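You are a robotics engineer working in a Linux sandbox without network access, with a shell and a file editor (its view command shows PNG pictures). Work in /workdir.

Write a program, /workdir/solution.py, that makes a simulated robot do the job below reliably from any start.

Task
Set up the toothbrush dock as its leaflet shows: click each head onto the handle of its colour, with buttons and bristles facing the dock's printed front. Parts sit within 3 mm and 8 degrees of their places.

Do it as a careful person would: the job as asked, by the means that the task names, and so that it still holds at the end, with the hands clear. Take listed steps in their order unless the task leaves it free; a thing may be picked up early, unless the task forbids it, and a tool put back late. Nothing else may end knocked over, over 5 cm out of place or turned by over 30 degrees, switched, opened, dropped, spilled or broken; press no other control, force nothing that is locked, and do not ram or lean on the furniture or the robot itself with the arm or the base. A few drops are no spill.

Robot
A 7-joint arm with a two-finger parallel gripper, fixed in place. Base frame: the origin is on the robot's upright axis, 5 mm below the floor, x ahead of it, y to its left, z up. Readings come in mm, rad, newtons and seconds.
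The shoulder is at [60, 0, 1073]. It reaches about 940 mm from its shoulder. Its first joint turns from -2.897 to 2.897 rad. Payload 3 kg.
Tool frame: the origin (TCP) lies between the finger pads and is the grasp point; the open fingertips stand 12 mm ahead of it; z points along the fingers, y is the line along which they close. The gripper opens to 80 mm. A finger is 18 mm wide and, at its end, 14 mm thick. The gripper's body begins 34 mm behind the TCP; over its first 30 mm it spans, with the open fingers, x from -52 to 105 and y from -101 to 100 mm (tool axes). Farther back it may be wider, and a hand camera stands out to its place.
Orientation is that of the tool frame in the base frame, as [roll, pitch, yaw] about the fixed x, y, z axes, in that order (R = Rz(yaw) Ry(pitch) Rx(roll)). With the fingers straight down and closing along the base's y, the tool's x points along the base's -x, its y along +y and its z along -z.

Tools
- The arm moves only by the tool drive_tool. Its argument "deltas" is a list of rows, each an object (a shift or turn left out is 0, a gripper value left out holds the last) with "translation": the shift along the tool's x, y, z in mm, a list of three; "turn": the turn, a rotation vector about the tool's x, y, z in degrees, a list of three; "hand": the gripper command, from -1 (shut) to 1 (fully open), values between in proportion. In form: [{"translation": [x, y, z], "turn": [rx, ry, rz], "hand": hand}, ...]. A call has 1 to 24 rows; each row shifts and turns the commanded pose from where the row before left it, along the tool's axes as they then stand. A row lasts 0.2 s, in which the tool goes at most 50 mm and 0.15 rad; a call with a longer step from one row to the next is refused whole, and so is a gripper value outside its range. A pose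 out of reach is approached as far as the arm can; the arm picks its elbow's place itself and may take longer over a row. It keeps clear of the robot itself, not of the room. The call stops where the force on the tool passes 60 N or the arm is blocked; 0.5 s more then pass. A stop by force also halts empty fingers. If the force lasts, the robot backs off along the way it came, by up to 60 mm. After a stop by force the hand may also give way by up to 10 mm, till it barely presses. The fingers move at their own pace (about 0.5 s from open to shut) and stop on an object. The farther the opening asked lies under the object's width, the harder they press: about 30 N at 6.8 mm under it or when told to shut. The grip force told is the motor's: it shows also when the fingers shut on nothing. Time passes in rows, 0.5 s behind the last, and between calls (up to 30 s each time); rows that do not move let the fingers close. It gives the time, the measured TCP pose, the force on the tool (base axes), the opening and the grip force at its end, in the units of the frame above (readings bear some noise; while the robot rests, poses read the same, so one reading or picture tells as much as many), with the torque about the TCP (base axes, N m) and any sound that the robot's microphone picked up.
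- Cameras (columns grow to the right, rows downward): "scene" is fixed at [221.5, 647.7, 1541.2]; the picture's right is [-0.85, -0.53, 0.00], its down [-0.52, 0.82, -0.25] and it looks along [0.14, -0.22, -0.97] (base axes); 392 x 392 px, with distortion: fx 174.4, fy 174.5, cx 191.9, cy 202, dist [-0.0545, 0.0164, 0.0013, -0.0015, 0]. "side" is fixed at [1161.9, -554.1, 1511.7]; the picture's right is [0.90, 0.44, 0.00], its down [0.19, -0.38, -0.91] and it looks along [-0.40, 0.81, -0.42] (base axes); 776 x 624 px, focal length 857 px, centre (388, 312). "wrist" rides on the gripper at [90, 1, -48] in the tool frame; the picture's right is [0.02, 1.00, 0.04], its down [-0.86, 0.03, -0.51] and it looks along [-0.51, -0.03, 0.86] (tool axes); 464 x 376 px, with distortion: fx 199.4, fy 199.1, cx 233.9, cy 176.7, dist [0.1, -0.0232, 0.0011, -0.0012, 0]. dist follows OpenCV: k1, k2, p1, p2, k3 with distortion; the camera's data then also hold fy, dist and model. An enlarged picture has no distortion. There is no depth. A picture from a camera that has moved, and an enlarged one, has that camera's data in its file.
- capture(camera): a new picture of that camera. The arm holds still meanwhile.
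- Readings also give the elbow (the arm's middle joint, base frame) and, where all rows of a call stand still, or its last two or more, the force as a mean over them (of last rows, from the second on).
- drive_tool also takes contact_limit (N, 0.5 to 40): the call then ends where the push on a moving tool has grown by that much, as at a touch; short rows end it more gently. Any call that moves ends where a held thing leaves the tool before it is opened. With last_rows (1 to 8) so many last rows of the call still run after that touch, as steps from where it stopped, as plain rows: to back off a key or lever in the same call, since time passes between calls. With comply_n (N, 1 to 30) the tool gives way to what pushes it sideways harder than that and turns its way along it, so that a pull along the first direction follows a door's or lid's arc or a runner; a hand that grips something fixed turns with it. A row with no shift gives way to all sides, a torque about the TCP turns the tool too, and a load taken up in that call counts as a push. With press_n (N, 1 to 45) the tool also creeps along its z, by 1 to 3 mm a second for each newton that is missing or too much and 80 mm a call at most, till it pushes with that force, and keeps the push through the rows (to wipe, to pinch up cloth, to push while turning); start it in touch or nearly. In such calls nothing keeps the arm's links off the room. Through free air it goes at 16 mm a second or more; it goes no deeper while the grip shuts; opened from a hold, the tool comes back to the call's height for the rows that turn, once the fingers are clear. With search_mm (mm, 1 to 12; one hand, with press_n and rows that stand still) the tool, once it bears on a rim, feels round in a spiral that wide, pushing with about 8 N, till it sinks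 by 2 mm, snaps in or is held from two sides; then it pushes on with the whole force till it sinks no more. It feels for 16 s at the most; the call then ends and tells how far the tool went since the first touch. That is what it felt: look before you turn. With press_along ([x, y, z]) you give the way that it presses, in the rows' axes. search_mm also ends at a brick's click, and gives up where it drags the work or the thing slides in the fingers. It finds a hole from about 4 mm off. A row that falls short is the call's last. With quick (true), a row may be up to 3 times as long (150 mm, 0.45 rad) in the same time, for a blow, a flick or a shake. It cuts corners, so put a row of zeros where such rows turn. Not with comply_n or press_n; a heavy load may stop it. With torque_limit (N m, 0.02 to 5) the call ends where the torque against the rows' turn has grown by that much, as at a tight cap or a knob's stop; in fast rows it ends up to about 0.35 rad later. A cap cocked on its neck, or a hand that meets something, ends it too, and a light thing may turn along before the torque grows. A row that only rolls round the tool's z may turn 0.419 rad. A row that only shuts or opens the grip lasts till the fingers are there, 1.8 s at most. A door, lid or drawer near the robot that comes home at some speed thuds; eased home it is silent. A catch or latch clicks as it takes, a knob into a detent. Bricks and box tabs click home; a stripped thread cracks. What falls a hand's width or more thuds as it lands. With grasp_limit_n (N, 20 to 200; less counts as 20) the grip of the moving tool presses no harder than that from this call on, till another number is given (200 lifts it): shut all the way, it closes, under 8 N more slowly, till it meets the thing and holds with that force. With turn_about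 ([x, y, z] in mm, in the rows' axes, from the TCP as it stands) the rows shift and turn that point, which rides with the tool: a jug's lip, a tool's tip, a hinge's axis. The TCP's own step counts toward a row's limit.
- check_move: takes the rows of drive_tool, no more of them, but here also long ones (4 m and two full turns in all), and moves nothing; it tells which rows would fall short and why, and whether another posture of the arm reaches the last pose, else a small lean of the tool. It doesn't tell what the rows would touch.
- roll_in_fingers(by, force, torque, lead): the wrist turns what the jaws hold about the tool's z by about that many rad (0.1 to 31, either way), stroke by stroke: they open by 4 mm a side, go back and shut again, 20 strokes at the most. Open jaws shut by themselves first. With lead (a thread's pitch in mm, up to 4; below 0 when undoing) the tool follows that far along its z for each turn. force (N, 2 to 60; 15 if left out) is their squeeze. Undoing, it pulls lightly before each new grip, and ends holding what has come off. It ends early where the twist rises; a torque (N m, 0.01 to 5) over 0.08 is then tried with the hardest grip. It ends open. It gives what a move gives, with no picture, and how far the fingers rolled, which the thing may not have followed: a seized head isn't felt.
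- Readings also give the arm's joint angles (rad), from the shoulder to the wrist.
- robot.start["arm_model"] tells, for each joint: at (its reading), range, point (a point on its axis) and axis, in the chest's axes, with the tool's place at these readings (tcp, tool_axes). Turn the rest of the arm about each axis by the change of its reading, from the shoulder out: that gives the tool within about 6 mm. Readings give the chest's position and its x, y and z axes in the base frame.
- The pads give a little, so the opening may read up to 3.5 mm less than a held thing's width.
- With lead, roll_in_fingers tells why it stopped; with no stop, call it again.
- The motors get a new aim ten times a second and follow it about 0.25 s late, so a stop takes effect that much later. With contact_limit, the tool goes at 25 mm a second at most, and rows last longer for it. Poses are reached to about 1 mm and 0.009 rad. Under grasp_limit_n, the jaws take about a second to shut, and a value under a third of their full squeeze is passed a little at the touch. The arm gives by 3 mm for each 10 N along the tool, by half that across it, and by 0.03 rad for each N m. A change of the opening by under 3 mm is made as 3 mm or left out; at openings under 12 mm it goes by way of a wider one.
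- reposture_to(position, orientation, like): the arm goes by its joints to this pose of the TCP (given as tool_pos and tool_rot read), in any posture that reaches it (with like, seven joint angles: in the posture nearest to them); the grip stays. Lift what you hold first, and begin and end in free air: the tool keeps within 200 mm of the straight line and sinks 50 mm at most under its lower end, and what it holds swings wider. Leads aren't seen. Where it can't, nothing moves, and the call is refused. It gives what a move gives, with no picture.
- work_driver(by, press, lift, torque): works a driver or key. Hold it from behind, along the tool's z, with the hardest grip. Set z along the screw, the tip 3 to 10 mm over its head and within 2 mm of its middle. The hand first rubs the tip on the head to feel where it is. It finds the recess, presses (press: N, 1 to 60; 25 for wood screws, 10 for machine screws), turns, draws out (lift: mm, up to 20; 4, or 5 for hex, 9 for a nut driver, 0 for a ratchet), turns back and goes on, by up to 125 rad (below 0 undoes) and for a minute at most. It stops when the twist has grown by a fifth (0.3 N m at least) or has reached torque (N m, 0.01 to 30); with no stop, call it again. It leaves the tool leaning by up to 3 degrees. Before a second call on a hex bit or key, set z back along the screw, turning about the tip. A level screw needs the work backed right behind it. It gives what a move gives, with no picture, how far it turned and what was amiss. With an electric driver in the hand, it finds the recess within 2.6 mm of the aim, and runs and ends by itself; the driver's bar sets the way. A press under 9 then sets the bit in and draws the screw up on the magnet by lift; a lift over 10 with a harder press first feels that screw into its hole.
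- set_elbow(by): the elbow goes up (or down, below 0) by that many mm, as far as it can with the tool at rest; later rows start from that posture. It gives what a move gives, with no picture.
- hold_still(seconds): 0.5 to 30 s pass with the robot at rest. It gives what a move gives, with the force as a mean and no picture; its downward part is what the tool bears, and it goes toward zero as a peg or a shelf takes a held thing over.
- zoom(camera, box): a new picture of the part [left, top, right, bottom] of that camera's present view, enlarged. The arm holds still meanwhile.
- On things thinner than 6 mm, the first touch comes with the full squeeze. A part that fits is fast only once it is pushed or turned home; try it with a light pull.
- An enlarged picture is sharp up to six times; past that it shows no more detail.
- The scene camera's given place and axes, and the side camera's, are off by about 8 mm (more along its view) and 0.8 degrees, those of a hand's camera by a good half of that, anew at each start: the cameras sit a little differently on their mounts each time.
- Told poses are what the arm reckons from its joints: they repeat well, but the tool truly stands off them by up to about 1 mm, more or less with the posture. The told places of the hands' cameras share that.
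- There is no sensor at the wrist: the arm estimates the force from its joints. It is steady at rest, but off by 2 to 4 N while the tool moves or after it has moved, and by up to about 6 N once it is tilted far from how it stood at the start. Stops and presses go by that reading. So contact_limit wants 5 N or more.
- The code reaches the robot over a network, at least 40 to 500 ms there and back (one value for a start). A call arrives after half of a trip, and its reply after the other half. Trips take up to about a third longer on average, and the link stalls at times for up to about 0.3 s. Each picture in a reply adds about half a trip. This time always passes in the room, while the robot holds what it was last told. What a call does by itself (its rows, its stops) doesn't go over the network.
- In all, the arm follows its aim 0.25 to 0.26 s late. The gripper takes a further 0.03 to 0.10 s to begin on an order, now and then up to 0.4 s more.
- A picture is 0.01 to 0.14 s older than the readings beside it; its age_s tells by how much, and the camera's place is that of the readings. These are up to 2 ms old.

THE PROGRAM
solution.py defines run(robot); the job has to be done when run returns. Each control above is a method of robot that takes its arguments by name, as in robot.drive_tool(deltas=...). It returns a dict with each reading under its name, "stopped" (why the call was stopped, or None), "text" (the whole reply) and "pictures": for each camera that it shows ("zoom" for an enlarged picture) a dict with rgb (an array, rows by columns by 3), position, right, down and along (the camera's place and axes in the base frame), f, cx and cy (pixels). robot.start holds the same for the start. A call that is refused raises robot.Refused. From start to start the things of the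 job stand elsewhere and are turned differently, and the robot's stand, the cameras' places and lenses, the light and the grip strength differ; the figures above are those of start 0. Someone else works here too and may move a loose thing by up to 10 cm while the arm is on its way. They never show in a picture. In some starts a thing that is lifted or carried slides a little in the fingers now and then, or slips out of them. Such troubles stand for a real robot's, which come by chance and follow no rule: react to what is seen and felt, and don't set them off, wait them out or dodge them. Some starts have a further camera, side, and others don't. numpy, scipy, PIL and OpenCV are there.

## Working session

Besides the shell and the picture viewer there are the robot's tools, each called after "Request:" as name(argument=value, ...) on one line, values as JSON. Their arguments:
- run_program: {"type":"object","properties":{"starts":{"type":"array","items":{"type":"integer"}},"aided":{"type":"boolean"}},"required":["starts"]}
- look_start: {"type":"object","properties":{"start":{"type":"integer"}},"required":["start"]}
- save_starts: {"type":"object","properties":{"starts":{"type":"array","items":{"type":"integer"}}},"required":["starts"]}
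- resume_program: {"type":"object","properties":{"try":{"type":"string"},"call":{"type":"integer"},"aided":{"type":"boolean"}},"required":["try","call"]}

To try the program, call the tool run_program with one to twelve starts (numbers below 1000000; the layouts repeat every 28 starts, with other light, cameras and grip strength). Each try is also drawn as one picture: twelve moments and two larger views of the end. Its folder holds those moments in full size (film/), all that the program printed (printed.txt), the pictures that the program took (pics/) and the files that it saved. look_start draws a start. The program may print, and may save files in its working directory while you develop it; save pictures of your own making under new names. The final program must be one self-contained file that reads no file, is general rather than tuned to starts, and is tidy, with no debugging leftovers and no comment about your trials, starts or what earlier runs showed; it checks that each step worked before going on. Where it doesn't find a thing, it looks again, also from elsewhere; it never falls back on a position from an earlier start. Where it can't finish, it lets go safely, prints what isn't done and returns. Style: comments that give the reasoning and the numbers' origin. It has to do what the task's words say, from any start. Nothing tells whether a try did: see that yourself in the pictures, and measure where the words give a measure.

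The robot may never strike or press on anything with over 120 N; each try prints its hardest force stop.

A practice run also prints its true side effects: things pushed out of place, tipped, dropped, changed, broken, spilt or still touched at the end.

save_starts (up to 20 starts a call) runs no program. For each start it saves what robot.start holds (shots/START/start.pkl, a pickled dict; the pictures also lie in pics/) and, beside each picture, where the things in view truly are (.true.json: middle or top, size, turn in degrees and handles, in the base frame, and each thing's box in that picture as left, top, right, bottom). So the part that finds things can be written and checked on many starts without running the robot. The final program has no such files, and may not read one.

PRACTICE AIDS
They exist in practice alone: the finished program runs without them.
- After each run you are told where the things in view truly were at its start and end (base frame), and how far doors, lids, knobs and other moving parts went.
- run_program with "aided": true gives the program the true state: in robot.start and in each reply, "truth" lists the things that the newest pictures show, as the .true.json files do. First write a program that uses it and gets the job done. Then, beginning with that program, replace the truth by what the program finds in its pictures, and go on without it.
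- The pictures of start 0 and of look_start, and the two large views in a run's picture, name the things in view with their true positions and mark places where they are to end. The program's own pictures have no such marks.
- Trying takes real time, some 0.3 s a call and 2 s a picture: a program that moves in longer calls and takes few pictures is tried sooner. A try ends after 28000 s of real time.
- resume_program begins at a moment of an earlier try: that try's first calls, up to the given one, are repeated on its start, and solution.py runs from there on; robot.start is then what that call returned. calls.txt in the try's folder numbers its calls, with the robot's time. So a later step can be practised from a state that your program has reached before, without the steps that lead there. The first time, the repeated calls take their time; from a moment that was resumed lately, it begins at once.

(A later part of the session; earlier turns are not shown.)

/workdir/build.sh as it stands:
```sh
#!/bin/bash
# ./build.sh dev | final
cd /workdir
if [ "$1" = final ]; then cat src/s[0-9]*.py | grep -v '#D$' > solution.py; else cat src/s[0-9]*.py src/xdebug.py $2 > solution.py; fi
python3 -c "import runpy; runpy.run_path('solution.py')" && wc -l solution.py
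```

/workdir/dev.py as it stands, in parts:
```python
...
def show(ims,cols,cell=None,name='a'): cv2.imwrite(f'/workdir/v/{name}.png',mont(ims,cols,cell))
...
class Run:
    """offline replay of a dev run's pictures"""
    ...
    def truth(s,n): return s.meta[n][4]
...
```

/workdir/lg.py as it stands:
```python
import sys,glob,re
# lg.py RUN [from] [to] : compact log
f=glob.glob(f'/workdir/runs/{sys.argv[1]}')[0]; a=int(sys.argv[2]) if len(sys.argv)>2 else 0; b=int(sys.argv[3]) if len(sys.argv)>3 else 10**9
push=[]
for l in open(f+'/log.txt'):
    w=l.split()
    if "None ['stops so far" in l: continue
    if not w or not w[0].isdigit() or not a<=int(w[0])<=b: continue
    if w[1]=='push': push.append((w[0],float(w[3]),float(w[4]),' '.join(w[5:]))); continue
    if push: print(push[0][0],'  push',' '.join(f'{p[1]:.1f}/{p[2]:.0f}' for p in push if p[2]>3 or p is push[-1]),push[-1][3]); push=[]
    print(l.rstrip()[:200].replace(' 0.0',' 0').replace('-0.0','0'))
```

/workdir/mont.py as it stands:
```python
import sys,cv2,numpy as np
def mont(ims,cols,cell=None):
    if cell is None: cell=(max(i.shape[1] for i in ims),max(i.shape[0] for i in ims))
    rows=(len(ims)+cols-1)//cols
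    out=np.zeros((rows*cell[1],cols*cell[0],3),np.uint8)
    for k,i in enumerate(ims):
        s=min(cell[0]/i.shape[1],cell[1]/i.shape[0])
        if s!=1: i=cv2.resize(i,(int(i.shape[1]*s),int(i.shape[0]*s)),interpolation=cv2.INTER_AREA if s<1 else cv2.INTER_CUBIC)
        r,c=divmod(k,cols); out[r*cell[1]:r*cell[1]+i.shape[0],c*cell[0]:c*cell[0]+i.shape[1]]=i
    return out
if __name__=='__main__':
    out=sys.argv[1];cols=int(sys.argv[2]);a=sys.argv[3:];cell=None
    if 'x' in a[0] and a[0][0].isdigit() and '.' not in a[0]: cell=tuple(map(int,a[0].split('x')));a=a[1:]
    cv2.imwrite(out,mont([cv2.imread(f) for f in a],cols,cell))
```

```bash
cd /workdir; ls -d runs/* | awk -F'start' '$2%28==2' | tr '\n' ' '; grep -E " plan | room |RESULT" runs/026_start30/log.txt | cut -c1-90 | head -20; ./build.sh dev
```

```text
runs/005_start2 runs/009_start2 runs/010_start2 runs/011_start2 runs/012_start2 runs/013_start2 runs/016_start30 runs/026_start30 56 plan right yellow head 1 8.24 [-90.0 0.0 0.0 0.0 57.6] [-112.0 0.0 20.0] 0.00
99 plan right yellow head 1 inf None None None
99 room cup 8 [30.0 10.0 0.0 0.0 62.4] [-357.4 83.4 2.7]
125 plan right yellow head 1 34.99 [128.0 74.9 4.1 -5.2 19.3] [-46.7 -19.0 27.7] 91.86
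173 plan right yellow head 1 21.08 [-90.0 -75.1 0.0 -8.0 57.3] [-62.0 -34.0 20.0] 0.00
203 plan right yellow head 1 2.65 [0.0 0.0 0.0 -2.8 57.6] [88.0 24.0 28.0] 0.01
242 plan right yellow head 1 2.92 [0.0 10.0 0.0 -2.8 57.6] [88.0 24.0 28.0] 0.01
282 RESULT ok right yellow head True 226
326 plan right yellow head 1 29.28 [-53.0 94.5 0.0 0.0 8.8] [-39.2 -21.7 67.3] 128.53
379 plan right yellow head 1 20.99 [-180.0 -73.3 -6.9 -2.8 57.5] [-62.0 -34.0 20.0] 0.00
409 plan right yellow head 1 2.61 [0.0 10.0 0.0 -2.8 57.6] [88.0 24.0 28.0] 0.01
449 RESULT ok right yellow head True 167
449 plan left yellow head 1 3.51 [0.0 0.0 0.0 -2.8 57.6] [64.0 24.0 28.0] 0.01
494 plan left yellow head 1 inf None None None
501 plan left yellow head 1 inf None None None
506 plan left yellow head 1 inf None None None
511 plan left yellow head 1 inf None None None
512 RESULT FAIL left yellow head True there is no free way to move the left yellow head
512 plan cover 1 8.60 [-90.0 0.0 0.0 0.0 72.2] [-112.0 0.0 28.0] 0.00
578 plan toothpaste tube 1 inf None None None
2061 solution.py
```

Request:
run_program(starts=[58,84,87,88,89,91,93,95], aided=true)

```text
start 58: the program ran to its end; ended at 4846 s after 1308 calls; force stops 0; side effects: dock cover on the floor; picture: runs/031_start58/film.png
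truly, at the start (base frame, mm): toothbrush dock middle [641.0, 296.0, 848.0], turned -38.0 degrees; teal toothbrush handle middle [457.0, 607.0, 900.0], turned -103.0 degrees; pink toothbrush handle middle [422.0, 657.0, 900.0], turned -121.0 degrees; yellow brush head middle [363.0, 590.0, 862.0], turned 148.0 degrees; yellow brush head middle [345.0, 547.0, 862.0], turned -5.0 degrees; clear brush cover middle [482.0, 531.0, 870.0], turned 21.0 degrees; floss box middle [455.0, 465.0, 851.0], turned 174.0 degrees; toothpaste tube middle [465.0, 426.0, 884.0], turned -33.0 degrees; rinse cup middle [525.0, 484.0, 865.0], turned -16.0 degrees; teal brush head middle [401.0, 536.0, 862.0], turned -75.0 degrees; pink brush head middle [417.0, 507.0, 862.0], turned -129.0 degrees
truly, at the end (base frame, mm): toothbrush dock middle [641.0, 296.0, 848.0], turned -38.0 degrees; teal toothbrush handle middle [457.0, 607.0, 900.0], turned -103.0 degrees; pink toothbrush handle middle [422.0, 657.0, 900.0], turned -121.0 degrees; yellow brush head middle [722.0, 260.0, 886.0], turned -39.0 degrees; yellow brush head middle [703.0, 275.0, 886.0], turned -39.0 degrees; clear brush cover middle [407.0, -216.0, 22.0], turned 164.0 degrees; floss box middle [455.0, 465.0, 851.0], turned 174.0 degrees; toothpaste tube middle [465.0, 426.0, 884.0], turned -33.0 degrees; rinse cup middle [525.0, 484.0, 865.0], turned -16.0 degrees; teal brush head middle [401.0, 536.0, 862.0], turned -75.0 degrees; pink brush head middle [417.0, 507.0, 862.0], turned -129.0 degrees; toothbrush dock leaflet middle [923.0, 25.0, 959.0], turned -48.0 degrees; cough syrup cap middle [1033.0, -276.0, 914.0], turned -108.0 degrees; antacid flip lid middle [1095.0, -281.0, 947.0], turned to -0.0 degrees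 (shut 0.0, open 165.0); antacid bottle cap middle [1095.0, -280.0, 939.0], turned -54.0 degrees; softgel blister middle [1075.0, 78.0, 830.0], turned -22.0 degrees
truly, parts that move: left drawer slides from 0 (shut) to 340 (open) mm: 57.7 at the start, 57.7 to 57.7 on the way, 57.7 at the end; print key slides from 0 (shut) to 2 (open) mm: -0 at the start, -0 to -0 on the way, -0 at the end; next name key slides from 0 (shut) to 2 (open) mm: -0 at the start, -0 to -0 on the way, -0 at the end; printer power key slides from 0 (shut) to 2 (open) mm: -0 at the start, -0 to -0 on the way, -0 at the end; scale tare button slides from 0 (shut) to 2 (open) mm: -0 at the start, -0 to -0 on the way, -0 at the end; tape cover turns from 0 (shut) to 115 (open) degrees: -0 at the start, -0 to -0 on the way, -0 at the end; thermometer key slides from 0 (shut) to 2 (open) mm: -0 at the start, -0 to -0 on the way, -0 at the end; soap dispenser pump slides from 0 (shut) to 13 (open) mm: -0 at the start, -0 to -0 on the way, -0 at the end
Stopped: the cover was not found.
Not done: the cover has not been seen in its place.
Not done: the toothpaste tube has not been seen in its place.
Not done: the floss box has not been seen in its place.
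Not done: the cup has not been seen in its place.
Not done: the teal handle has not been seen in its place.
Not done: the pink handle has not been seen in its place.
Not done: the teal head has not been seen in its place.
Not done: the pink head has not been seen in its place.

start 84: the program ran to its end; ended at 986 s after 518 calls; force stops 0; side effects: none; picture: runs/031_start84/film.png
truly, at the start (base frame, mm): toothbrush dock middle [547.0, 575.0, 848.0], turned -23.0 degrees; teal toothbrush handle middle [221.0, 792.0, 900.0], turned 99.0 degrees; pink toothbrush handle middle [167.0, 825.0, 900.0], turned -94.0 degrees; yellow brush head middle [121.0, 747.0, 862.0], turned 176.0 degrees; yellow brush head middle [138.0, 694.0, 862.0], turned 27.0 degrees; clear brush cover middle [287.0, 740.0, 870.0], turned 31.0 degrees; floss box middle [260.0, 645.0, 851.0], turned -146.0 degrees; toothpaste tube middle [304.0, 629.0, 885.0], turned -149.0 degrees; rinse cup middle [356.0, 718.0, 865.0], turned -54.0 degrees; teal brush head middle [193.0, 669.0, 862.0], turned -119.0 degrees; pink brush head middle [189.0, 705.0, 862.0], turned -80.0 degrees
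truly, at the end (base frame, mm): toothbrush dock middle [547.0, 575.0, 848.0], turned -23.0 degrees; teal toothbrush handle middle [509.0, 601.0, 916.0], turned -22.0 degrees; pink toothbrush handle middle [559.0, 580.0, 916.0], turned -27.0 degrees; yellow brush head middle [636.0, 561.0, 886.0], turned -25.0 degrees; yellow brush head middle [614.0, 570.0, 886.0], turned -25.0 degrees; clear brush cover middle [625.0, 567.0, 886.0], turned -23.0 degrees; floss box middle [590.0, 521.0, 867.0], turned -24.0 degrees; toothpaste tube middle [654.0, 504.0, 900.0], turned -23.0 degrees; rinse cup middle [445.0, 618.0, 881.0], turned 122.0 degrees; teal brush head middle [509.0, 600.0, 999.0], turned -24.0 degrees; pink brush head middle [559.0, 579.0, 999.0], turned -24.0 degrees; printer power key middle [646.0, 678.0, 869.0], slid to -0.0 (shut 0.0, open 2.0); next name key middle [680.0, 678.0, 869.0], slid to -0.0 (shut 0.0, open 2.0); print key middle [714.0, 677.0, 869.0], slid to -0.0 (shut 0.0, open 2.0); label printer middle [699.0, 733.0, 847.0], turned -1.0 degrees; tumbler middle [497.0, 785.0, 875.0], turned -45.0 degrees
truly, parts that move: printer power key slides from 0 (shut) to 2 (open) mm: -0 at the start, -0 to -0 on the way, -0 at the end; next name key slides from 0 (shut) to 2 (open) mm: -0 at the start, -0 to -0 on the way, -0 at the end; print key slides from 0 (shut) to 2 (open) mm: -0 at the start, -0 to -0 on the way, -0 at the end; left drawer slides from 0 (shut) to 340 (open) mm: 53.8 at the start, 53.8 to 53.8 on the way, 53.8 at the end; scale tare button slides from 0 (shut) to 2 (open) mm: -0 at the start, -0 to -0 on the way, -0 at the end; tape cover turns from 0 (shut) to 115 (open) degrees: -0 at the start, -0 to -0 on the way,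 -0 at the end; thermometer key slides from 0 (shut) to 1 (open) mm: -0 at the start, -0 to -0 on the way, -0 at the end; soap dispenser pump slides from 0 (shut) to 13 (open) mm: -0 at the start, -0 to -0 on the way, -0 at the end

start 87: the program ran to its end; ended at 828 s after 513 calls; force stops 0; side effects: none; picture: runs/031_start87/film.png
truly, at the start (base frame, mm): toothbrush dock middle [648.0, 204.0, 839.0], turned -43.0 degrees; teal toothbrush handle middle [443.0, 534.0, 892.0], turned 34.0 degrees; pink toothbrush handle middle [395.0, 574.0, 892.0], turned -77.0 degrees; yellow brush head middle [337.0, 490.0, 853.0], turned 154.0 degrees; yellow brush head middle [388.0, 434.0, 853.0], turned -77.0 degrees; clear brush cover middle [472.0, 487.0, 861.0], turned -173.0 degrees; floss box middle [460.0, 406.0, 842.0], turned -140.0 degrees; toothpaste tube middle [502.0, 359.0, 876.0], turned -130.0 degrees; rinse cup middle [549.0, 431.0, 856.0], turned 4.0 degrees; teal brush head middle [360.0, 460.0, 853.0], turned 27.0 degrees; pink brush head middle [427.0, 427.0, 853.0], turned -122.0 degrees; toothbrush tray middle [445.0, 468.0, 826.0], turned -40.0 degrees
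truly, at the end (base frame, mm): toothbrush dock middle [648.0, 205.0, 839.0], turned -43.0 degrees; teal toothbrush handle middle [622.0, 242.0, 908.0], turned -45.0 degrees; pink toothbrush handle middle [661.0, 204.0, 908.0], turned -43.0 degrees; yellow brush head middle [728.0, 161.0, 877.0], turned -44.0 degrees; yellow brush head middle [711.0, 177.0, 877.0], turned -42.0 degrees; clear brush cover middle [719.0, 170.0, 877.0], turned -43.0 degrees; floss box middle [671.0, 138.0, 858.0], turned -43.0 degrees; toothpaste tube middle [726.0, 101.0, 892.0], turned -45.0 degrees; rinse cup middle [568.0, 281.0, 872.0], turned 114.0 degrees; teal brush head middle [621.0, 241.0, 991.0], turned -41.0 degrees; pink brush head middle [661.0, 204.0, 991.0], turned -41.0 degrees; print key middle [853.0, 229.0, 860.0], slid to -0.0 (shut 0.0, open 2.0); next name key middle [841.0, 261.0, 860.0], slid to -0.0 (shut 0.0, open 2.0); printer power key middle [830.0, 293.0, 860.0], slid to -0.0 (shut 0.0, open 2.0); label printer middle [900.0, 263.0, 838.0], turned -70.0 degrees; thermometer key middle [932.0, 112.0, 827.0], slid to -0.0 (shut 0.0, open 1.0)
truly, parts that move: print key slides from 0 (shut) to 2 (open) mm: -0 at the start, -0 to -0 on the way, -0 at the end; next name key slides from 0 (shut) to 2 (open) mm: -0 at the start, -0 to -0 on the way, -0 at the end; printer power key slides from 0 (shut) to 2 (open) mm: -0 at the start, -0 to -0 on the way, -0 at the end; left drawer slides from 0 (shut) to 340 (open) mm: 0 at the start, 0 to 0 on the way, 0 at the end; scale tare button slides from 0 (shut) to 2 (open) mm: -0 at the start, -0 to -0 on the way, -0 at the end; tape cover turns from 0 (shut) to 115 (open) degrees: -0 at the start, -0 to -0 on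 the way, -0 at the end; thermometer key slides from 0 (shut) to 1 (open) mm: -0 at the start, -0 to -0 on the way, -0 at the end

start 88: the program ran to its end; ended at 1247 s after 603 calls; force stops 0; side effects: none; picture: runs/031_start88/film.png
truly, at the start (base frame, mm): toothbrush dock middle [682.0, 355.0, 851.0], turned -48.0 degrees; teal toothbrush handle middle [391.0, 669.0, 906.0], turned -55.0 degrees; pink toothbrush handle middle [343.0, 715.0, 906.0], turned -109.0 degrees; yellow brush head middle [344.0, 545.0, 866.0], turned -107.0 degrees; yellow brush head middle [303.0, 593.0, 866.0], turned 8.0 degrees; clear brush cover middle [428.0, 604.0, 874.0], turned 5.0 degrees; floss box middle [392.0, 500.0, 854.0], turned -113.0 degrees; toothpaste tube middle [438.0, 481.0, 889.0], turned -2.0 degrees; rinse cup middle [493.0, 544.0, 869.0], turned 47.0 degrees; teal brush head middle [270.0, 635.0, 866.0], turned 153.0 degrees; pink brush head middle [319.0, 567.0, 866.0], turned -80.0 degrees; toothbrush tray middle [387.0, 600.0, 837.0], turned -44.0 degrees; scale tare button middle [603.0, 697.0, 846.0], slid to -0.0 (shut 0.0, open 2.0)
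truly, at the end (base frame, mm): toothbrush dock middle [682.0, 355.0, 851.0], turned -48.0 degrees; teal toothbrush handle middle [658.0, 396.0, 923.0], turned -56.0 degrees; pink toothbrush handle middle [697.0, 353.0, 923.0], turned -49.0 degrees; yellow brush head middle [762.0, 302.0, 891.0], turned -48.0 degrees; yellow brush head middle [745.0, 321.0, 891.0], turned -48.0 degrees; clear brush cover middle [755.0, 313.0, 891.0], turned 131.0 degrees; floss box middle [701.0, 284.0, 871.0], turned 133.0 degrees; toothpaste tube middle [755.0, 240.0, 906.0], turned 132.0 degrees; rinse cup middle [611.0, 425.0, 881.0], turned 3.0 degrees; teal brush head middle [270.0, 635.0, 866.0], turned 153.0 degrees; pink brush head middle [319.0, 567.0, 866.0], turned -80.0 degrees
truly, parts that move: scale tare button slides from 0 (shut) to 2 (open) mm: -0 at the start, -0 to -0 on the way, -0 at the end; print key slides from 0 (shut) to 2 (open) mm: -0 at the start, -0 to -0 on the way, -0 at the end; next name key slides from 0 (shut) to 2 (open) mm: -0 at the start, -0 to -0 on the way, -0 at the end; printer power key slides from 0 (shut) to 2 (open) mm: -0 at the start, -0 to -0 on the way, -0 at the end; left drawer slides from 0 (shut) to 340 (open) mm: 0 at the start, 0 to 0 on the way, 0 at the end; tape cover turns from 0 (shut) to 115 (open) degrees: -0 at the start, -0 to -0 on the way, -0 at the end; thermometer key slides from 0 (shut) to 2 (open) mm: -0 at the start, -0 to -0 on the way, -0 at the end
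Stopped: the dock was not found.
Not done: the cup has not been seen in its place.
Not done: the teal handle has not been seen in its place.
Not done: the teal head has not been seen in its place.
Not done: the pink head has not been seen in its place.

start 89: the program ran to its end; ended at 2310 s after 928 calls; force stops 0; side effects: none; picture: runs/031_start89/film.png
truly, at the start (base frame, mm): toothbrush dock middle [664.0, 218.0, 841.0], turned -56.0 degrees; teal toothbrush handle middle [471.0, 558.0, 897.0], turned -99.0 degrees; pink toothbrush handle middle [426.0, 605.0, 897.0], turned -112.0 degrees; yellow brush head middle [326.0, 535.0, 856.0], turned 161.0 degrees; yellow brush head middle [356.0, 499.0, 856.0], turned -3.0 degrees; clear brush cover middle [493.0, 498.0, 864.0], turned -170.0 degrees; floss box middle [474.0, 397.0, 844.0], turned -77.0 degrees; toothpaste tube middle [510.0, 367.0, 880.0], turned -174.0 degrees; rinse cup middle [578.0, 432.0, 859.0], turned -125.0 degrees; teal brush head middle [405.0, 456.0, 856.0], turned -61.0 degrees; pink brush head middle [445.0, 429.0, 856.0], turned -136.0 degrees; toothbrush tray middle [465.0, 488.0, 827.0], turned -47.0 degrees
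truly, at the end (base frame, mm): toothbrush dock middle [664.0, 218.0, 841.0], turned -56.0 degrees; teal toothbrush handle middle [597.0, 253.0, 914.0], turned -73.0 degrees; pink toothbrush handle middle [678.0, 216.0, 914.0], turned -117.0 degrees; yellow brush head middle [736.0, 156.0, 881.0], turned -59.0 degrees; yellow brush head middle [722.0, 176.0, 881.0], turned -55.0 degrees; clear brush cover middle [730.0, 168.0, 881.0], turned -56.0 degrees; floss box middle [474.0, 398.0, 844.0], turned -77.0 degrees; toothpaste tube middle [721.0, 94.0, 897.0], turned -56.0 degrees; rinse cup middle [599.0, 316.0, 876.0], turned 124.0 degrees; teal brush head middle [405.0, 457.0, 856.0], turned -62.0 degrees; pink brush head middle [625.0, 213.0, 873.0], turned 79.0 degrees; print key middle [847.0, 255.0, 861.0], slid to -0.0 (shut 0.0, open 2.0); next name key middle [845.0, 288.0, 861.0], slid to -0.0 (shut 0.0, open 2.0); printer power key middle [843.0, 322.0, 861.0], slid to -0.0 (shut 0.0, open 2.0); label printer middle [902.0, 274.0, 839.0], turned -86.0 degrees; thermometer key middle [919.0, 102.0, 828.0], slid to -0.0 (shut 0.0, open 1.0)
truly, parts that move: print key slides from 0 (shut) to 2 (open) mm: -0 at the start, -0 to -0 on the way, -0 at the end; next name key slides from 0 (shut) to 2 (open) mm: -0 at the start, -0 to -0 on the way, -0 at the end; printer power key slides from 0 (shut) to 2 (open) mm: -0 at the start, -0 to -0 on the way, -0 at the end; left drawer slides from 0 (shut) to 340 (open) mm: 0 at the start, 0 to 0 on the way, 0 at the end; tape cover turns from 0 (shut) to 115 (open) degrees: -0 at the start, -0 to -0 on the way, -0 at the end; scale tare button slides from 0 (shut) to 2 (open) mm: -0 at the start, -0 to -0 on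 the way, -0 at the end; thermometer key slides from 0 (shut) to 1 (open) mm: -0 at the start, -0 to -0 on the way, -0 at the end; antacid flip lid turns from 0 (shut) to 165 (open) degrees: -0 at the start, -0 to -0 on the way, -0 at the end
Stopped: there is no free way to move the floss box.
Not done: the toothpaste tube has not been seen in its place.
Not done: the floss box has not been seen in its place.
Not done: the cup has not been seen in its place.
Not done: the teal handle has not been seen in its place.
Not done: the pink handle has not been seen in its place.
Not done: the teal head has not been seen in its place.
Not done: the pink head has not been seen in its place.

start 91: the program ran to its end; ended at 1465 s after 707 calls; force stops 0; side effects: none; picture: runs/031_start91/film.png
truly, at the start (base frame, mm): toothbrush dock middle [638.0, 204.0, 838.0], turned -58.0 degrees; teal toothbrush handle middle [447.0, 512.0, 887.0], turned 14.0 degrees; pink toothbrush handle middle [415.0, 561.0, 887.0], turned -82.0 degrees; yellow brush head middle [378.0, 412.0, 851.0], turned -149.0 degrees; yellow brush head middle [335.0, 482.0, 851.0], turned 6.0 degrees; clear brush cover middle [470.0, 454.0, 858.0], turned -47.0 degrees; floss box middle [439.0, 374.0, 841.0], turned 178.0 degrees; toothpaste tube middle [452.0, 340.0, 872.0], turned -8.0 degrees; rinse cup middle [525.0, 403.0, 854.0], turned 74.0 degrees; teal brush head middle [360.0, 507.0, 851.0], turned 126.0 degrees; pink brush head middle [358.0, 447.0, 851.0], turned -87.0 degrees; toothbrush tray middle [431.0, 453.0, 826.0], turned -57.0 degrees; scale tare button middle [543.0, 543.0, 835.0], slid to -0.0 (shut 0.0, open 2.0); sponge middle [364.0, 730.0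, 833.0]; scale middle [591.0, 633.0, 825.0], turned -60.0 degrees; tumbler middle [692.0, 500.0, 863.0], turned -26.0 degrees
truly, at the end (base frame, mm): toothbrush dock middle [639.0, 204.0, 838.0], turned -58.0 degrees; teal toothbrush handle middle [624.0, 245.0, 902.0], turned -57.0 degrees; pink toothbrush handle middle [651.0, 201.0, 902.0], turned -50.0 degrees; yellow brush head middle [700.0, 146.0, 873.0], turned -58.0 degrees; yellow brush head middle [688.0, 165.0, 873.0], turned -58.0 degrees; clear brush cover middle [695.0, 156.0, 873.0], turned 122.0 degrees; floss box middle [643.0, 139.0, 855.0], turned 122.0 degrees; toothpaste tube middle [684.0, 93.0, 887.0], turned 123.0 degrees; rinse cup middle [580.0, 275.0, 865.0], turned 25.0 degrees; teal brush head middle [360.0, 507.0, 851.0], turned 126.0 degrees; pink brush head middle [358.0, 447.0, 851.0], turned -87.0 degrees
truly, parts that move: scale tare button slides from 0 (shut) to 2 (open) mm: -0 at the start, -0 to -0 on the way, -0 at the end; printer power key slides from 0 (shut) to 2 (open) mm: -0 at the start, -0 to -0 on the way, -0 at the end; next name key slides from 0 (shut) to 2 (open) mm: -0 at the start, -0 to -0 on the way, -0 at the end; print key slides from 0 (shut) to 2 (open) mm: -0 at the start, -0 to -0 on the way, -0 at the end; left drawer slides from 0 (shut) to 340 (open) mm: 0 at the start, 0 to 0 on the way, 0 at the end; thermometer key slides from 0 (shut) to 2 (open) mm: -0 at the start, -0 to -0 on the way, -0 at the end; tape cover turns from 0 (shut) to 115 (open) degrees: -0 at the start, -0 to -0 on the way, -0 at the end
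Stopped: the dock was not found.
Not done: the cup has not been seen in its place.
Not done: the pink handle has not been seen in its place.
Not done: the teal head has not been seen in its place.
Not done: the pink head has not been seen in its place.

start 93: the program ran to its end; ended at 1161 s after 607 calls; force stops 0; side effects: none; picture: runs/031_start93/film.png
truly, at the start (base frame, mm): toothbrush dock middle [537.0, 546.0, 849.0], turned -31.0 degrees; teal toothbrush handle middle [211.0, 743.0, 904.0], turned -62.0 degrees; pink toothbrush handle middle [156.0, 776.0, 904.0], turned -96.0 degrees; yellow brush head middle [184.0, 613.0, 864.0], turned -103.0 degrees; yellow brush head middle [158.0, 669.0, 864.0], turned 16.0 degrees; clear brush cover middle [267.0, 717.0, 872.0], turned 152.0 degrees; floss box middle [247.0, 581.0, 852.0], turned 94.0 degrees; toothpaste tube middle [300.0, 571.0, 887.0], turned -52.0 degrees; rinse cup middle [320.0, 639.0, 867.0], turned 130.0 degrees; teal brush head middle [121.0, 697.0, 864.0], turned 158.0 degrees; pink brush head middle [185.0, 645.0, 864.0], turned -65.0 degrees
truly, at the end (base frame, mm): toothbrush dock middle [537.0, 547.0, 849.0], turned -31.0 degrees; teal toothbrush handle middle [501.0, 578.0, 921.0], turned -36.0 degrees; pink toothbrush handle middle [551.0, 551.0, 921.0], turned -32.0 degrees; yellow brush head middle [606.0, 533.0, 889.0], turned -31.0 degrees; yellow brush head middle [627.0, 520.0, 889.0], turned -31.0 degrees; clear brush cover middle [617.0, 527.0, 888.0], turned -31.0 degrees; floss box middle [575.0, 485.0, 869.0], turned 149.0 degrees; toothpaste tube middle [639.0, 459.0, 904.0], turned 149.0 degrees; rinse cup middle [437.0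, 607.0, 883.0], turned 126.0 degrees; teal brush head middle [501.0, 578.0, 1007.0], turned -30.0 degrees; pink brush head middle [550.0, 550.0, 1007.0], turned -31.0 degrees; print key middle [658.0, 686.0, 869.0], slid to -0.0 (shut 0.0, open 2.0); next name key middle [649.0, 719.0, 869.0], slid to -0.0 (shut 0.0, open 2.0); printer power key middle [640.0, 752.0, 869.0], slid to -0.0 (shut 0.0, open 2.0); teaspoon middle [534.0, 737.0, 833.0], turned 63.0 degrees; tumbler middle [472.0, 788.0, 870.0], turned -32.0 degrees
truly, parts that move: print key slides from 0 (shut) to 2 (open) mm: -0 at the start, -0 to -0 on the way, -0 at the end; next name key slides from 0 (shut) to 2 (open) mm: -0 at the start, -0 to -0 on the way, -0 at the end; left drawer slides from 0 (shut) to 340 (open) mm: 0 at the start, 0 to 0 on the way, 0 at the end; printer power key slides from 0 (shut) to 2 (open) mm: -0 at the start, -0 to -0 on the way, -0 at the end; scale tare button slides from 0 (shut) to 2 (open) mm: -0 at the start, -0 to -0 on the way, -0 at the end; soap dispenser pump slides from 0 (shut) to 13 (open) mm: -0 at the start, -0 to -0 on the way, -0 at the end; thermometer key slides from 0 (shut) to 1 (open) mm: -0 at the start, -0 to -0 on the way, -0 at the end; tape cover turns from 0 (shut) to 115 (open) degrees: -0 at the start, -0 to -0 on the way, -0 at the end

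start 95: the program ran to its end; ended at 777 s after 457 calls; force stops 0; side effects: none; picture: runs/031_start95/film.png
truly, at the start (base frame, mm): toothbrush dock middle [563.0, 342.0, 832.0], turned -29.0 degrees; teal toothbrush handle middle [390.0, 645.0, 881.0], turned -72.0 degrees; pink toothbrush handle middle [359.0, 695.0, 881.0], turned -123.0 degrees; yellow brush head middle [350.0, 553.0, 845.0], turned -128.0 degrees; yellow brush head middle [307.0, 617.0, 845.0], turned 4.0 degrees; clear brush cover middle [403.0, 584.0, 852.0], turned -63.0 degrees; floss box middle [350.0, 512.0, 834.0], turned -50.0 degrees; toothpaste tube middle [390.0, 472.0, 866.0], turned 0.0 degrees; rinse cup middle [463.0, 531.0, 847.0], turned 126.0 degrees; teal brush head middle [295.0, 583.0, 845.0], turned -71.0 degrees; pink brush head middle [259.0, 631.0, 845.0], turned 148.0 degrees
truly, at the end (base frame, mm): toothbrush dock middle [563.0, 342.0, 832.0], turned -29.0 degrees; teal toothbrush handle middle [531.0, 371.0, 896.0], turned -32.0 degrees; pink toothbrush handle middle [575.0, 345.0, 896.0], turned -33.0 degrees; yellow brush head middle [645.0, 321.0, 867.0], turned -29.0 degrees; yellow brush head middle [625.0, 332.0, 867.0], turned -30.0 degrees; clear brush cover middle [635.0, 327.0, 867.0], turned -29.0 degrees; floss box middle [598.0, 286.0, 849.0], turned -30.0 degrees; toothpaste tube middle [657.0, 266.0, 881.0], turned 150.0 degrees; rinse cup middle [471.0, 394.0, 862.0], turned -61.0 degrees; teal brush head middle [531.0, 370.0, 973.0], turned -28.0 degrees; pink brush head middle [575.0, 344.0, 974.0], turned -30.0 degrees; printer power key middle [810.0, 432.0, 854.0], slid to -0.0 (shut 0.0, open 2.0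); tumbler middle [597.0, 586.0, 855.0], turned -58.0 degrees; next name key middle [844.0, 433.0, 854.0], slid to -0.0 (shut 0.0, open 2.0); print key middle [878.0, 434.0, 854.0], slid to -0.0 (shut 0.0, open 2.0); teaspoon middle [701.0, 566.0, 817.0], turned 39.0 degrees
truly, parts that move: printer power key slides from 0 (shut) to 2 (open) mm: -0 at the start, -0 to -0 on the way, -0 at the end; next name key slides from 0 (shut) to 2 (open) mm: -0 at the start, -0 to -0 on the way, -0 at the end; left drawer slides from 0 (shut) to 340 (open) mm: 0 at the start, 0 to 0 on the way, 0 at the end; scale tare button slides from 0 (shut) to 2 (open) mm: -0 at the start, -0 to -0 on the way, -0 at the end; tape cover turns from 0 (shut) to 115 (open) degrees: -0 at the start, -0 to -0 on the way, -0 at the end; thermometer key slides from 0 (shut) to 1 (open) mm: -0 at the start, -0 to -0 on the way, -0 at the end; print key slides from 0 (shut) to 2 (open) mm: -0 at the start, -0 to -0 on the way, -0 at the end
```

```bash
cd /workdir; python3 jd.py 031 140; grep -hE "inspect (teal|pink) handle|inspect cup|dock anew| review " runs/031_start88/log.txt runs/031_start91/log.txt | cut -c1-120
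```

```text
031_start58 worst 1036.7 91 ['teal toothbrush handle 317.4 65', 'pink toothbrush handle 428.4 83', 'clear brush cover 1036.7 90'] snaps 0 1308 Stopped: the cover was not found.|Not done: the cover has not been see
     205 TROUBLE a move ended early (stopped in row 14: the held thing left the tool; the commanded pose is now the measured one)
     206 !! None ['heard: thud, thud']
     209 MOVED clear brush cover 1056.72 [554.0 364.0 893.0] [407.0 -216.0 22.0] 164.00 90 tcp [593.3 286.2 1080.3]
     233 fallen! cover 5 0.00 None
     254 fallen! cover 5 0.37 err -34.0 784.8 835.3 yaw 71 tilt 91/90
     276 fallen! cover 5 0.00 None
     297 fallen! cover 5 0.45 err 231.7 766.4 845.9 yaw 1 tilt 2/90
     315 fallen! cover 4 0.44 [740.7 134.3 907.5]
     333 fallen! cover 4 0.41 [853.7 56.5 916.1]
031_start84 worst 1.9 4 [] snaps 2 518 
031_start87 worst 1.9 2 [] snaps 2 513 
031_start88 worst 477.5 159 ['teal toothbrush handle 1.2 8', 'rinse cup 19.4 73', 'teal brush head 477.5 159'] snaps 0 603 Stopped: the dock was not found.|Not done: the cup has not been seen i
     376 MOVED rinse cup 18.79 [603.0 441.0 885.0] [612.0 425.0 881.0] 5.00 73 tcp [658.2 395.4 1070.5]
     444 TROUBLE something near the teal handle has been moved
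     468 !! None ["out of reach, approached as far as the arm can: row 17 (row 17: the arm would meet the robot's body; short by 1.0 mm and 0.087
     469 !! None ["out of reach, approached as far as the arm can: row 3 (row 3: the arm would meet the robot's body; short by 1.0 mm and 0.14 ra
     486 !! None ["out of reach, approached as far as the arm can: row 14 (row 14: the arm would meet the robot's body; short by 0.0 mm and 0.052
     486 TROUBLE the dock was not found
     488 !! None ["out of reach, approached as far as the arm can: row 3 (row 3: the arm would meet the robot's body; short by 2.0 mm and 0.122 r
     489 !! None ["out of reach, approached as far as the arm can: row 3 (row 3: the arm would meet the robot's body; short by 2.0 mm and 0.122 r
     490 !! None ["out of reach, approached as far as the arm can: row 3 (row 3: the arm would meet the robot's body; short by 1.0 mm and 0.14 ra
031_start89 worst 341.6 135 ['teal toothbrush handle 50.3 17', 'pink toothbrush handle 1.1 61', 'floss box 321.9 21'] snaps 0 928 Stopped: there is no free way to move the floss box.|Not done: the too
     147 TROUBLE a move ended early (stopped in row 7: the held thing left the tool; the commanded pose is now the measured one)
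     151 MOVED clear brush cover 20.74 [493.0 498.0 864.0] [478.0 504.0 851.0] -134.00 90 tcp [617.8 218.6 1075.5]
     174 fallen! cover 5 0.91 err 1.5 0.6 0.2 yaw 29 tilt 90/90
     267 MOVED clear brush cover 3.16 [599.0 316.0 880.0] [598.0 316.0 877.0] 24.00 90 tcp [521.5 212.1 1169.7]
     285 fallen! cover 5 0.61 err -6.9 14.9 -2.5 yaw -74 tilt 105/90
     292 TROUBLE the cover is no longer where it was
     318 fallen! cover 5 0.00 None
     340 fallen! cover 5 0.39 err -163.3 128.4 -22.3 yaw -6 tilt 4/90
     374 fallen! cover 5 0.51 err -15.0 16.8 -6.4 yaw -68 tilt 21/90
031_start91 worst 403.6 176 ['pink toothbrush handle 1.0 8', 'rinse cup 17.9 73', 'teal brush head 394.0 176'] snaps 0 707 Stopped: the dock was not found.|Not done: the cup has not been seen i
     218 TROUBLE a move ended early (stopped in row 5: the held thing left the tool; the commanded pose is now the measured one)
     299 TROUBLE the floss box slipped out of the fingers
     303 MOVED floss box 46.02 [583.0 292.0 901.0] [584.0 291.0 855.0] -118.00 0 tcp [587.4 205.7 1065.9]
     409 MOVED rinse cup 21.12 [582.0 292.0 868.0] [583.0 271.0 866.0] 37.00 69 tcp [622.8 244.0 1041.7]
     412 MOVED rinse cup 5.10 [583.0 271.0 866.0] [580.0 275.0 865.0] 25.00 73 tcp [623.5 244.0 1001.9]
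     477 TROUBLE something near the pink handle has been moved
     523 !! None ['out of reach, approached as far as the arm can: row 23 (row 23: joint 2, 7 at its end (1 is at the shoulder); short by 7.0 mm 
     523 TROUBLE the dock was not found
     551 !! None ['out of reach, approached as far as the arm can: row 5 (row 5: joint 2, 7 at its end (1 is at the shoulder); short by 2.0 mm an
031_start93 worst 2.4 5 [] snaps 2 607 
     249 TROUBLE a move ended early (stopped in row 4: the held thing left the tool; the commanded pose is now the measured one)
     254 MOVED floss box 20.90 [247.0 581.0 852.0] [265.0 588.0 844.0] 175.00 90 tcp [491.9 528.7 1085.0]
     278 fallen! floss box 5 0.99 err 0.3 -1.2 -0.9 yaw 1 tilt 91/90
     312 MOVED floss box 5.39 [503.0 526.0 859.0] [503.0 524.0 854.0] -47.00 90 tcp [451.5 434.9 1179.4]
     331 fallen! floss box 5 0.99 err 0.2 -1.0 -0.2 yaw 0 tilt 90/90
031_start95 worst 1.6 4 [] snaps 2 457 
61  review pink handle 0.23 29.51
126  review teal handle 0.69 196.34
126  review pink handle 0.62 81.93
235  review teal handle 0.68 123.81
271  review teal handle 0.63 96.33
330  review teal handle 0.31 43.12
361 inspect cup 2 0.94 0.66 0.30 err -0.4 -0.1 -0.5 yaw 18 tilt 0/0
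441 inspect teal handle 2 0.88 0.50 7.15 err -0.7 -0.1 -1.0 yaw 1 tilt 0/0
441 inspect pink handle 2 0.91 0.54 0.16 err -0.4 0.2 -0.9 yaw 1 tilt 0/0
444  review cup 0.00 67.00
450 dock anew 0.47 [681.8 354.6 825.7]
489 dock anew 0.00 [681.9 354.6 825.7]
523 dock anew 0.46 [681.7 354.4 825.7]
564 dock anew 0.48 [681.9 354.2 825.7]
132  review pink handle 0.69 88.11
210  review teal handle 0.69 90.91
227 dock anew 0.86 [638.4 203.3 815.5]
252  review teal handle 0.66 87.06
287  review teal handle 0.59 79.07
305 dock anew 0.79 [638.5 203.4 815.5]
362  review pink handle 0.26 7.66
394 inspect cup 2 0.89 0.47 0.39 err 0.9 -0.9 -0.6 yaw -11 tilt 0/0
473 inspect teal handle 2 0.91 0.55 0.18 err 0.4 -1.0 -1.2 yaw -1 tilt 0/0
473 inspect pink handle 2 0.84 0.09 5.16 err 0.4 -0.6 -1.0 yaw -2 tilt 0/0
477  review cup 0.07 99.19
482 dock anew 0.38 [638.4 203.5 815.5]
532 dock anew 0.41 [638.5 203.5 815.5]
585 dock anew 0.00 [638.8 203.5 815.5]
650 dock anew 0.00 [638.8 203.5 815.5]
```

```bash
cd /workdir; grep -E " plan | room |TROUBLE|found floss|review|tray" runs/031_start89/log.txt | cut -c1-110 | head -50; cat src/s35_find.py
```

```text
49 found floss box 3 0.97 err 0.3 0.4 0.3 yaw 0 tilt 0/0
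57 found floss box 5 0.97 err 0.4 0.6 0.2 yaw 0 tilt 0/0
57 tray 0.84 [465.3 488.5 817.1] [[465.0, 488.0, 827.0]]
57 plan right yellow head 1 2.34 [0.0 0.0 0.0 -3.0 62.0] [88.0 24.0 28.0] 0.01
93 plan left yellow head 1 3.32 [0.0 0.0 0.0 -3.0 62.0] [64.0 24.0 28.0] 0.01
97  review teal handle 0.40 73.90
134 plan cover 1 6.41 [0.0 -30.0 15.8 0.0 77.8] [76.0 24.0 20.0] 0.01
147 TROUBLE a move ended early (stopped in row 7: the held thing left the tool; the commanded pose is now the 
165 tray 0.80 [465.4 489.3 817.1] [[465.0, 488.0, 827.0]]
174 plan cover 1 inf None None None
174 room teal handle 395 [90.0 -10.0 0.0 0.0 116.6] [-62.0 -34.0 20.0]
205 plan cover 1 inf None None None
205 room pink head 15 [-90.0 -30.0 0.0 0.0 62.0] [-17.5 -35.0 20.0]
235 plan cover 1 25.09 [0.0 90.1 0.0 -0.0 52.5] [-71.2 0.0 56.0] 90.05
275 tray 0.69 [465.4 489.1 817.2] []
285 plan cover 1 23.31 [0.0 -89.6 0.0 -0.0 71.5] [-406.9 -37.7 3.7] 0.00
292 TROUBLE the cover is no longer where it was
308 tray 0.72 [465.4 489.3 817.1] []
330 tray 0.85 [465.2 489.1 816.9] [[465.0, 488.0, 827.0]]
353 tray 0.74 [463.1 488.4 817.3] [[465.0, 488.0, 827.0]]
365 tray 0.75 [465.4 489.1 817.1] [[465.0, 488.0, 827.0]]
386 tray 0.53 [463.7 488.7 817.1] []
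404 tray 0.00 [442.8 489.7 817.1] []
427 tray 0.90 [464.6 489.1 817.3] [[465.0, 488.0, 827.0]]
448 tray 0.24 [481.8 495.5 817.3] [[465.0, 488.0, 827.0]]
467 tray 0.95 [465.0 489.1 817.4] []
478 tray 0.00 [442.4 489.7 817.4] []
489 tray 0.00 [442.4 489.7 817.4] []
502 tray 0.69 [465.0 488.8 817.4] [[465.0, 488.0, 827.0]]
526 tray 0.74 [462.9 488.9 817.5] []
538  review pink head 0.63 488.89
538 tray 0.79 [464.1 486.4 817.7] []
548 plan cover 1 21.94 [0.0 -90.6 0.0 0.0 71.5] [-405.5 -39.8 4.2] 0.00
575 plan cover 1 5.49 [0.0 -20.0 15.8 0.0 77.8] [76.0 24.0 20.0] 0.01
614 plan toothpaste tube 1 3.71 [-180.0 10.0 0.0 0.0 94.6] [128.0 -22.0 20.0] 0.01
650 plan floss box 1 inf None None None
650 plan cup 1 3.67 [150.0 -20.0 0.0 0.0 67.3] [-112.0 0.0 20.0] 0.01
682 plan floss box 1 inf None None None
682 room cup 23 [150.0 -20.0 0.0 0.0 67.3] [-405.5 -40.2 4.2]
708 plan floss box 1 inf None None None
708 plan cup 1 4.24 [150.0 -20.0 0.0 0.0 67.3] [-112.0 0.0 20.0] 0.01
738 plan floss box 1 inf None None None
738 room cup 23 [150.0 -20.0 0.0 0.0 67.3] [-405.5 -40.2 4.2]
764 plan floss box 1 inf None None None
764 plan cup 1 4.24 [150.0 -20.0 0.0 0.0 67.3] [-112.0 0.0 20.0] 0.01
794 plan floss box 1 inf None None None
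794 room pink handle 582 [120.0 -10.0 0.0 0.0 116.6] [-405.5 -40.2 4.2]
821 plan floss box 1 inf None None None
821 room pink handle 675 [120.0 -10.0 0.0 0.0 116.6] [10.0 10.0 20.0]
857 plan floss box 1 inf None None None
# ----------------------------------------------------------------------------
# Finding things in pictures
# ----------------------------------------------------------------------------

SEEN = 0.55    # least agreement of a thing that is there; chance edges give up to about 0.5
SURE = 0.75    # with this much, there is no need to look for a better match


def blobs(view, paint, least=12):
    """Middles and areas of the patches of one colour, largest first."""
    mask = cv2.morphologyEx(view.mask(paint), cv2.MORPH_CLOSE, np.ones((7, 7)))    # a lit rim is too pale to count
    _, _, stats, middles = cv2.connectedComponentsWithStats(np.uint8(mask > 0.5))
    areas = stats[:, cv2.CC_STAT_AREA]
    return [(middles[k], areas[k]) for k in 1 + np.argsort(-areas[1:])[:12] if areas[k] >= least]


def find_dock(view, scale=1.0):
    """(agreement, dock) from one view, by the pair of coloured sockets.

    One view cannot tell size from distance, so the dock's scale has to be given."""
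    best = (0.0, None)
    for (pink, a), (teal, b) in itertools.product(blobs(view, 'pink'), blobs(view, 'teal')):
        rays = view.ray([pink, teal])
        gap = norm(pink - teal) / np.sqrt(max(a, b))    # 55 mm apart, about 35 mm across
        if not (0.3 < a / b < 3.3 and 0.6 < gap < 3 and rays[:, 2].max() < -0.1):
            continue
        rays /= -rays[:, 2:]
        for span, swing in itertools.product((55, 50, 60), (0, -7, 7)):    # a patch's middle is only a rough guide
            if best[0] > SURE:
                return best
            middle = view.eye + rays.mean(0) * span * scale / norm(rays[0] - rays[1])
            T = standing(middle, heading(rays[0] - rays[1]) + swing) @ pose(np.multiply((17.5, -10, -34), scale))
            dock = fit(Body(DOCK, T, scale), [view], [], (20, 20, 30, 0, 0, 0.1, 0), (8, 5, 3, 2))
            best = max(best, (agreement(dock, [view], []), dock), key=lambda found: found[0])
    return best


def calibrate(views, dock):
    """The hand camera's true seat, and the dock, such that all views agree on the dock.

    The told seat is some 5 mm and half a degree off, far more than the seats' play."""
    def trial(x):
        return twist(x[:6]), Body(DOCK, dock.T @ twist(x[6:12]), dock.scale * (1 + x[12]))

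    def misses(x):
        mount, body = trial(x)
        return np.concatenate([e.misses(body, e.view.told @ mount) for e in edges])

    edges = []
    for view in views:    # each view finds its edges by a fit of its own
        alone = fit(dock, [view], [], (10, 10, 10, 0.02, 0.02, 0.05, 0), (9, 7, 5, 3, 2, 1))
        if agreement(alone, [view], []) < 0.6:
            alone = fit(find_dock(view, dock.scale)[1] or alone, [view], [], (5, 5, 5, 0.02, 0.02, 0.02, 0))
        if agreement(alone, [view], []) > 0.6:
            edges.append(Edges(view, alone, [], 0.8))
    if len(edges) < 4:
        raise Trouble('the dock shows in too few views to calibrate the hand camera')
    x = np.zeros(13)
    spread = np.array([5, 5, 6, 0.01, 0.01, 0.01, 20, 20, 20, 0.001, 0.001, 0.1, 0.1])
    for tolerance in (10, 3, 1):
        x = solve(misses, np.concatenate([e.weight for e in edges]), x, spread, tolerance)
    return trial(x)
```

```bash
cd /workdir; python3 lg.py 031_start88 361 400 | cut -c1-150; python3 lg.py 031_start91 394 415 | cut -c1-150; python3 - <<'E'
exec(open('dev.py').read())
ims=[]
for name,a,b in (('031_start88',361,377),('031_start91',394,410)):
    r=Run(name)
    for q in r.d['q']:
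        if a<=q[0]<=b: print(q[0],np.round(q[2]),np.round(q[3],2),q[5])
    for n in r.ns:
        if a<=n<=b: print('  pic',n,[(t['name'][:5],t['centre'],t['tilt']) for t in r.truth(n) if t['name'] in('rinse cup','teal toothbrush handle')])
    ims+=[cv2.imread(r.meta[n][0]) for n in r.ns if a<=n<=b][-3:]
show(ims,3,(500,400))
E
```

```text
361 inspect toothpaste tube 2 0.85 0.28 0.50 err 0.5 0.7 -0.9 yaw 1 tilt 0/0
361 inspect floss box 2 0.90 0.51 0.13 err -0.4 0 -1.7 yaw -1 tilt 0/0
361 inspect cup 2 0.94 0.66 0.30 err -0.4 -0.1 -0.5 yaw 18 tilt 0/0
361 plan teal handle 1 3.98 [-180.0 10.0 0 0 116.2] [-45.0 10.0 20.0] 02
366  see [-0.9 -0.3 0.2 0 0 -0.2] 0.85 err -1.4 1.0 -1.2 yaw 0 tilt 0/0
369  see [-0.3 0.1 -0.1 0 0 -0.9] 0.81 err -1.5 1.3 -1.2 yaw -1 tilt 0/0
372  shut 25.20 27.38 44.90
376 MOVED rinse cup 18.79 [603.0 441.0 885.0] [612.0 425.0 881.0] 5.00 73 tcp [658.2 395.4 1070.5]
376  held [0.4 -0.7 -12.5 0 -0.1 -0.1] 0.84 err -0.6 0.3 -0.6 yaw 8 tilt 0/0 4.40 45.00
377  base [-0.1 -0.3 0 0 0 0] 0.74
379  held [0.1 -1.1 -12.4 -0.1 0 0] 0.86 err -0.9 -0.1 -1.0 yaw 8 tilt 0/0 4.40 44.60
380  base [0.1 -0.5 0 0 0 0] 0.69
385   push 0.4/4 0.3/9 [0.1 0.2]
398 plan pink handle 1 4.19 [150.0 10.0 0 0 116.2] [10.0 10.0 20.0] 02
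394 inspect toothpaste tube 2 0.90 0.34 1.39 err 0.8 -0.9 -1.1 yaw 1 tilt 0/0
394 inspect floss box 2 0.85 0.42 0.20 err 0.6 -0.7 -0.8 yaw 0 tilt 0/0
394 inspect cup 2 0.89 0.47 0.39 err 0.9 -0.9 -0.6 yaw -11 tilt 0/0
394 plan teal handle 1 3.70 [60.0 0 0 0 99.3] [-45.0 10.0 20.0] 00
399  see [0.2 0.4 0.4 0 0 1.4] 0.79 err 0.7 0.4 -1.0 yaw -3 tilt 0/0
402  see [0.2 0.3 -0.5 0 0 0.1] 0.76 err 0.9 0.6 -1.5 yaw -3 tilt 0/0
405  shut 22.40 25.37 27.30
409 MOVED rinse cup 21.12 [582.0 292.0 868.0] [583.0 271.0 866.0] 37.00 69 tcp [622.8 244.0 1041.7]
409  held [-0.9 -1.3 -15.4 -0.5 0.3 -0.3] 0.71 err 0.1 -0.6 1.1 yaw -1 tilt 1/0 3.70 27.00
410  base [-0.1 -0.5 0 0 0 0] 0.61
412 MOVED rinse cup 5.10 [583.0 271.0 866.0] [580.0 275.0 865.0] 25.00 73 tcp [623.5 244.0 1001.9]
412  held [-0.8 -0.9 -15.2 -0.3 0.2 -0.3] 0.66 err -0.2 -0.5 1.4 yaw -1 tilt 0/1 3.70 27.20
413  base [-0.4 -0.3 0 0 0 0] 0.61
362 [ 625.  280. 1078.] [-3.14  0.35 -2.23] 34.0
363 [ 400.  652. 1079.] [-3.14  0.18 -1.  ] 34.0
364 [390. 670. 994.] [ 3.14  0.17 -0.95] 34.0
367 [390. 669. 950.] [ 3.14  0.17 -0.95] 34.0
368 [391. 670. 949.] [-3.14  0.18 -0.95] 34.0
370 [389. 670. 950.] [ 3.14  0.18 -0.97] 34.0
371 [390. 670. 948.] [ 3.14  0.17 -0.97] 34.0
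372 [390. 670. 948.] [ 3.14  0.17 -0.97] 25.2
373 [390. 670. 994.] [ 3.14  0.17 -0.97] 4.4
374 [ 646.  409. 1070.] [ 3.14  0.17 -0.84] 4.4
375 [ 658.  395. 1070.] [ 3.14  0.17 -0.83] 4.4
  pic 361 [('teal ', [391.0, 669.0, 906.0], 0), ('rinse', [603.0, 441.0, 885.0], 0)]
  pic 365 [('teal ', [391.0, 669.0, 906.0], 0), ('rinse', [603.0, 441.0, 885.0], 0)]
  pic 366 [('teal ', [391.0, 669.0, 906.0], 0), ('rinse', [603.0, 441.0, 885.0], 0)]
  pic 369 [('teal ', [391.0, 669.0, 906.0], 0), ('rinse', [603.0, 441.0, 885.0], 0)]
  pic 376 [('teal ', [658.0, 395.0, 993.0], 0), ('rinse', [612.0, 425.0, 881.0], 73)]
  pic 377 [('teal ', [658.0, 395.0, 993.0], 0), ('rinse', [612.0, 425.0, 881.0], 73)]
395 [ 571.  137. 1056.] [ 3.14  0.34 -2.4 ] 32.8
396 [ 448.  512. 1038.] [ 3.14  0.   -1.92] 32.8
397 [447. 512. 967.] [ 3.14  0.   -1.92] 32.8
400 [448. 513. 923.] [ 3.14 -0.   -1.9 ] 32.8
401 [448. 513. 922.] [ 3.14 -0.   -1.9 ] 32.8
403 [448. 513. 922.] [-3.14  0.   -1.9 ] 32.8
404 [448. 513. 921.] [-3.14  0.   -1.9 ] 32.8
405 [448. 513. 921.] [-3.14  0.   -1.9 ] 22.4
406 [448. 513. 965.] [-3.14  0.   -1.9 ] 3.3
407 [ 623.  244. 1042.] [-3.14  0.   -3.1 ] 3.7
408 [ 623.  244. 1042.] [-3.14  0.   -3.1 ] 3.7
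  pic 394 [('teal ', [447.0, 512.0, 887.0], 0), ('rinse', [582.0, 292.0, 868.0], 0)]
  pic 398 [('teal ', [447.0, 512.0, 887.0], 0), ('rinse', [582.0, 292.0, 868.0], 0)]
  pic 399 [('teal ', [447.0, 512.0, 887.0], 0), ('rinse', [582.0, 292.0, 868.0], 0)]
  pic 402 [('teal ', [447.0, 512.0, 887.0], 0), ('rinse', [582.0, 292.0, 868.0], 0)]
  pic 409 [('teal ', [622.0, 244.0, 966.0], 0), ('rinse', [583.0, 271.0, 866.0], 69)]
  pic 410 [('teal ', [622.0, 244.0, 966.0], 0), ('rinse', [583.0, 271.0, 866.0], 69)]
```

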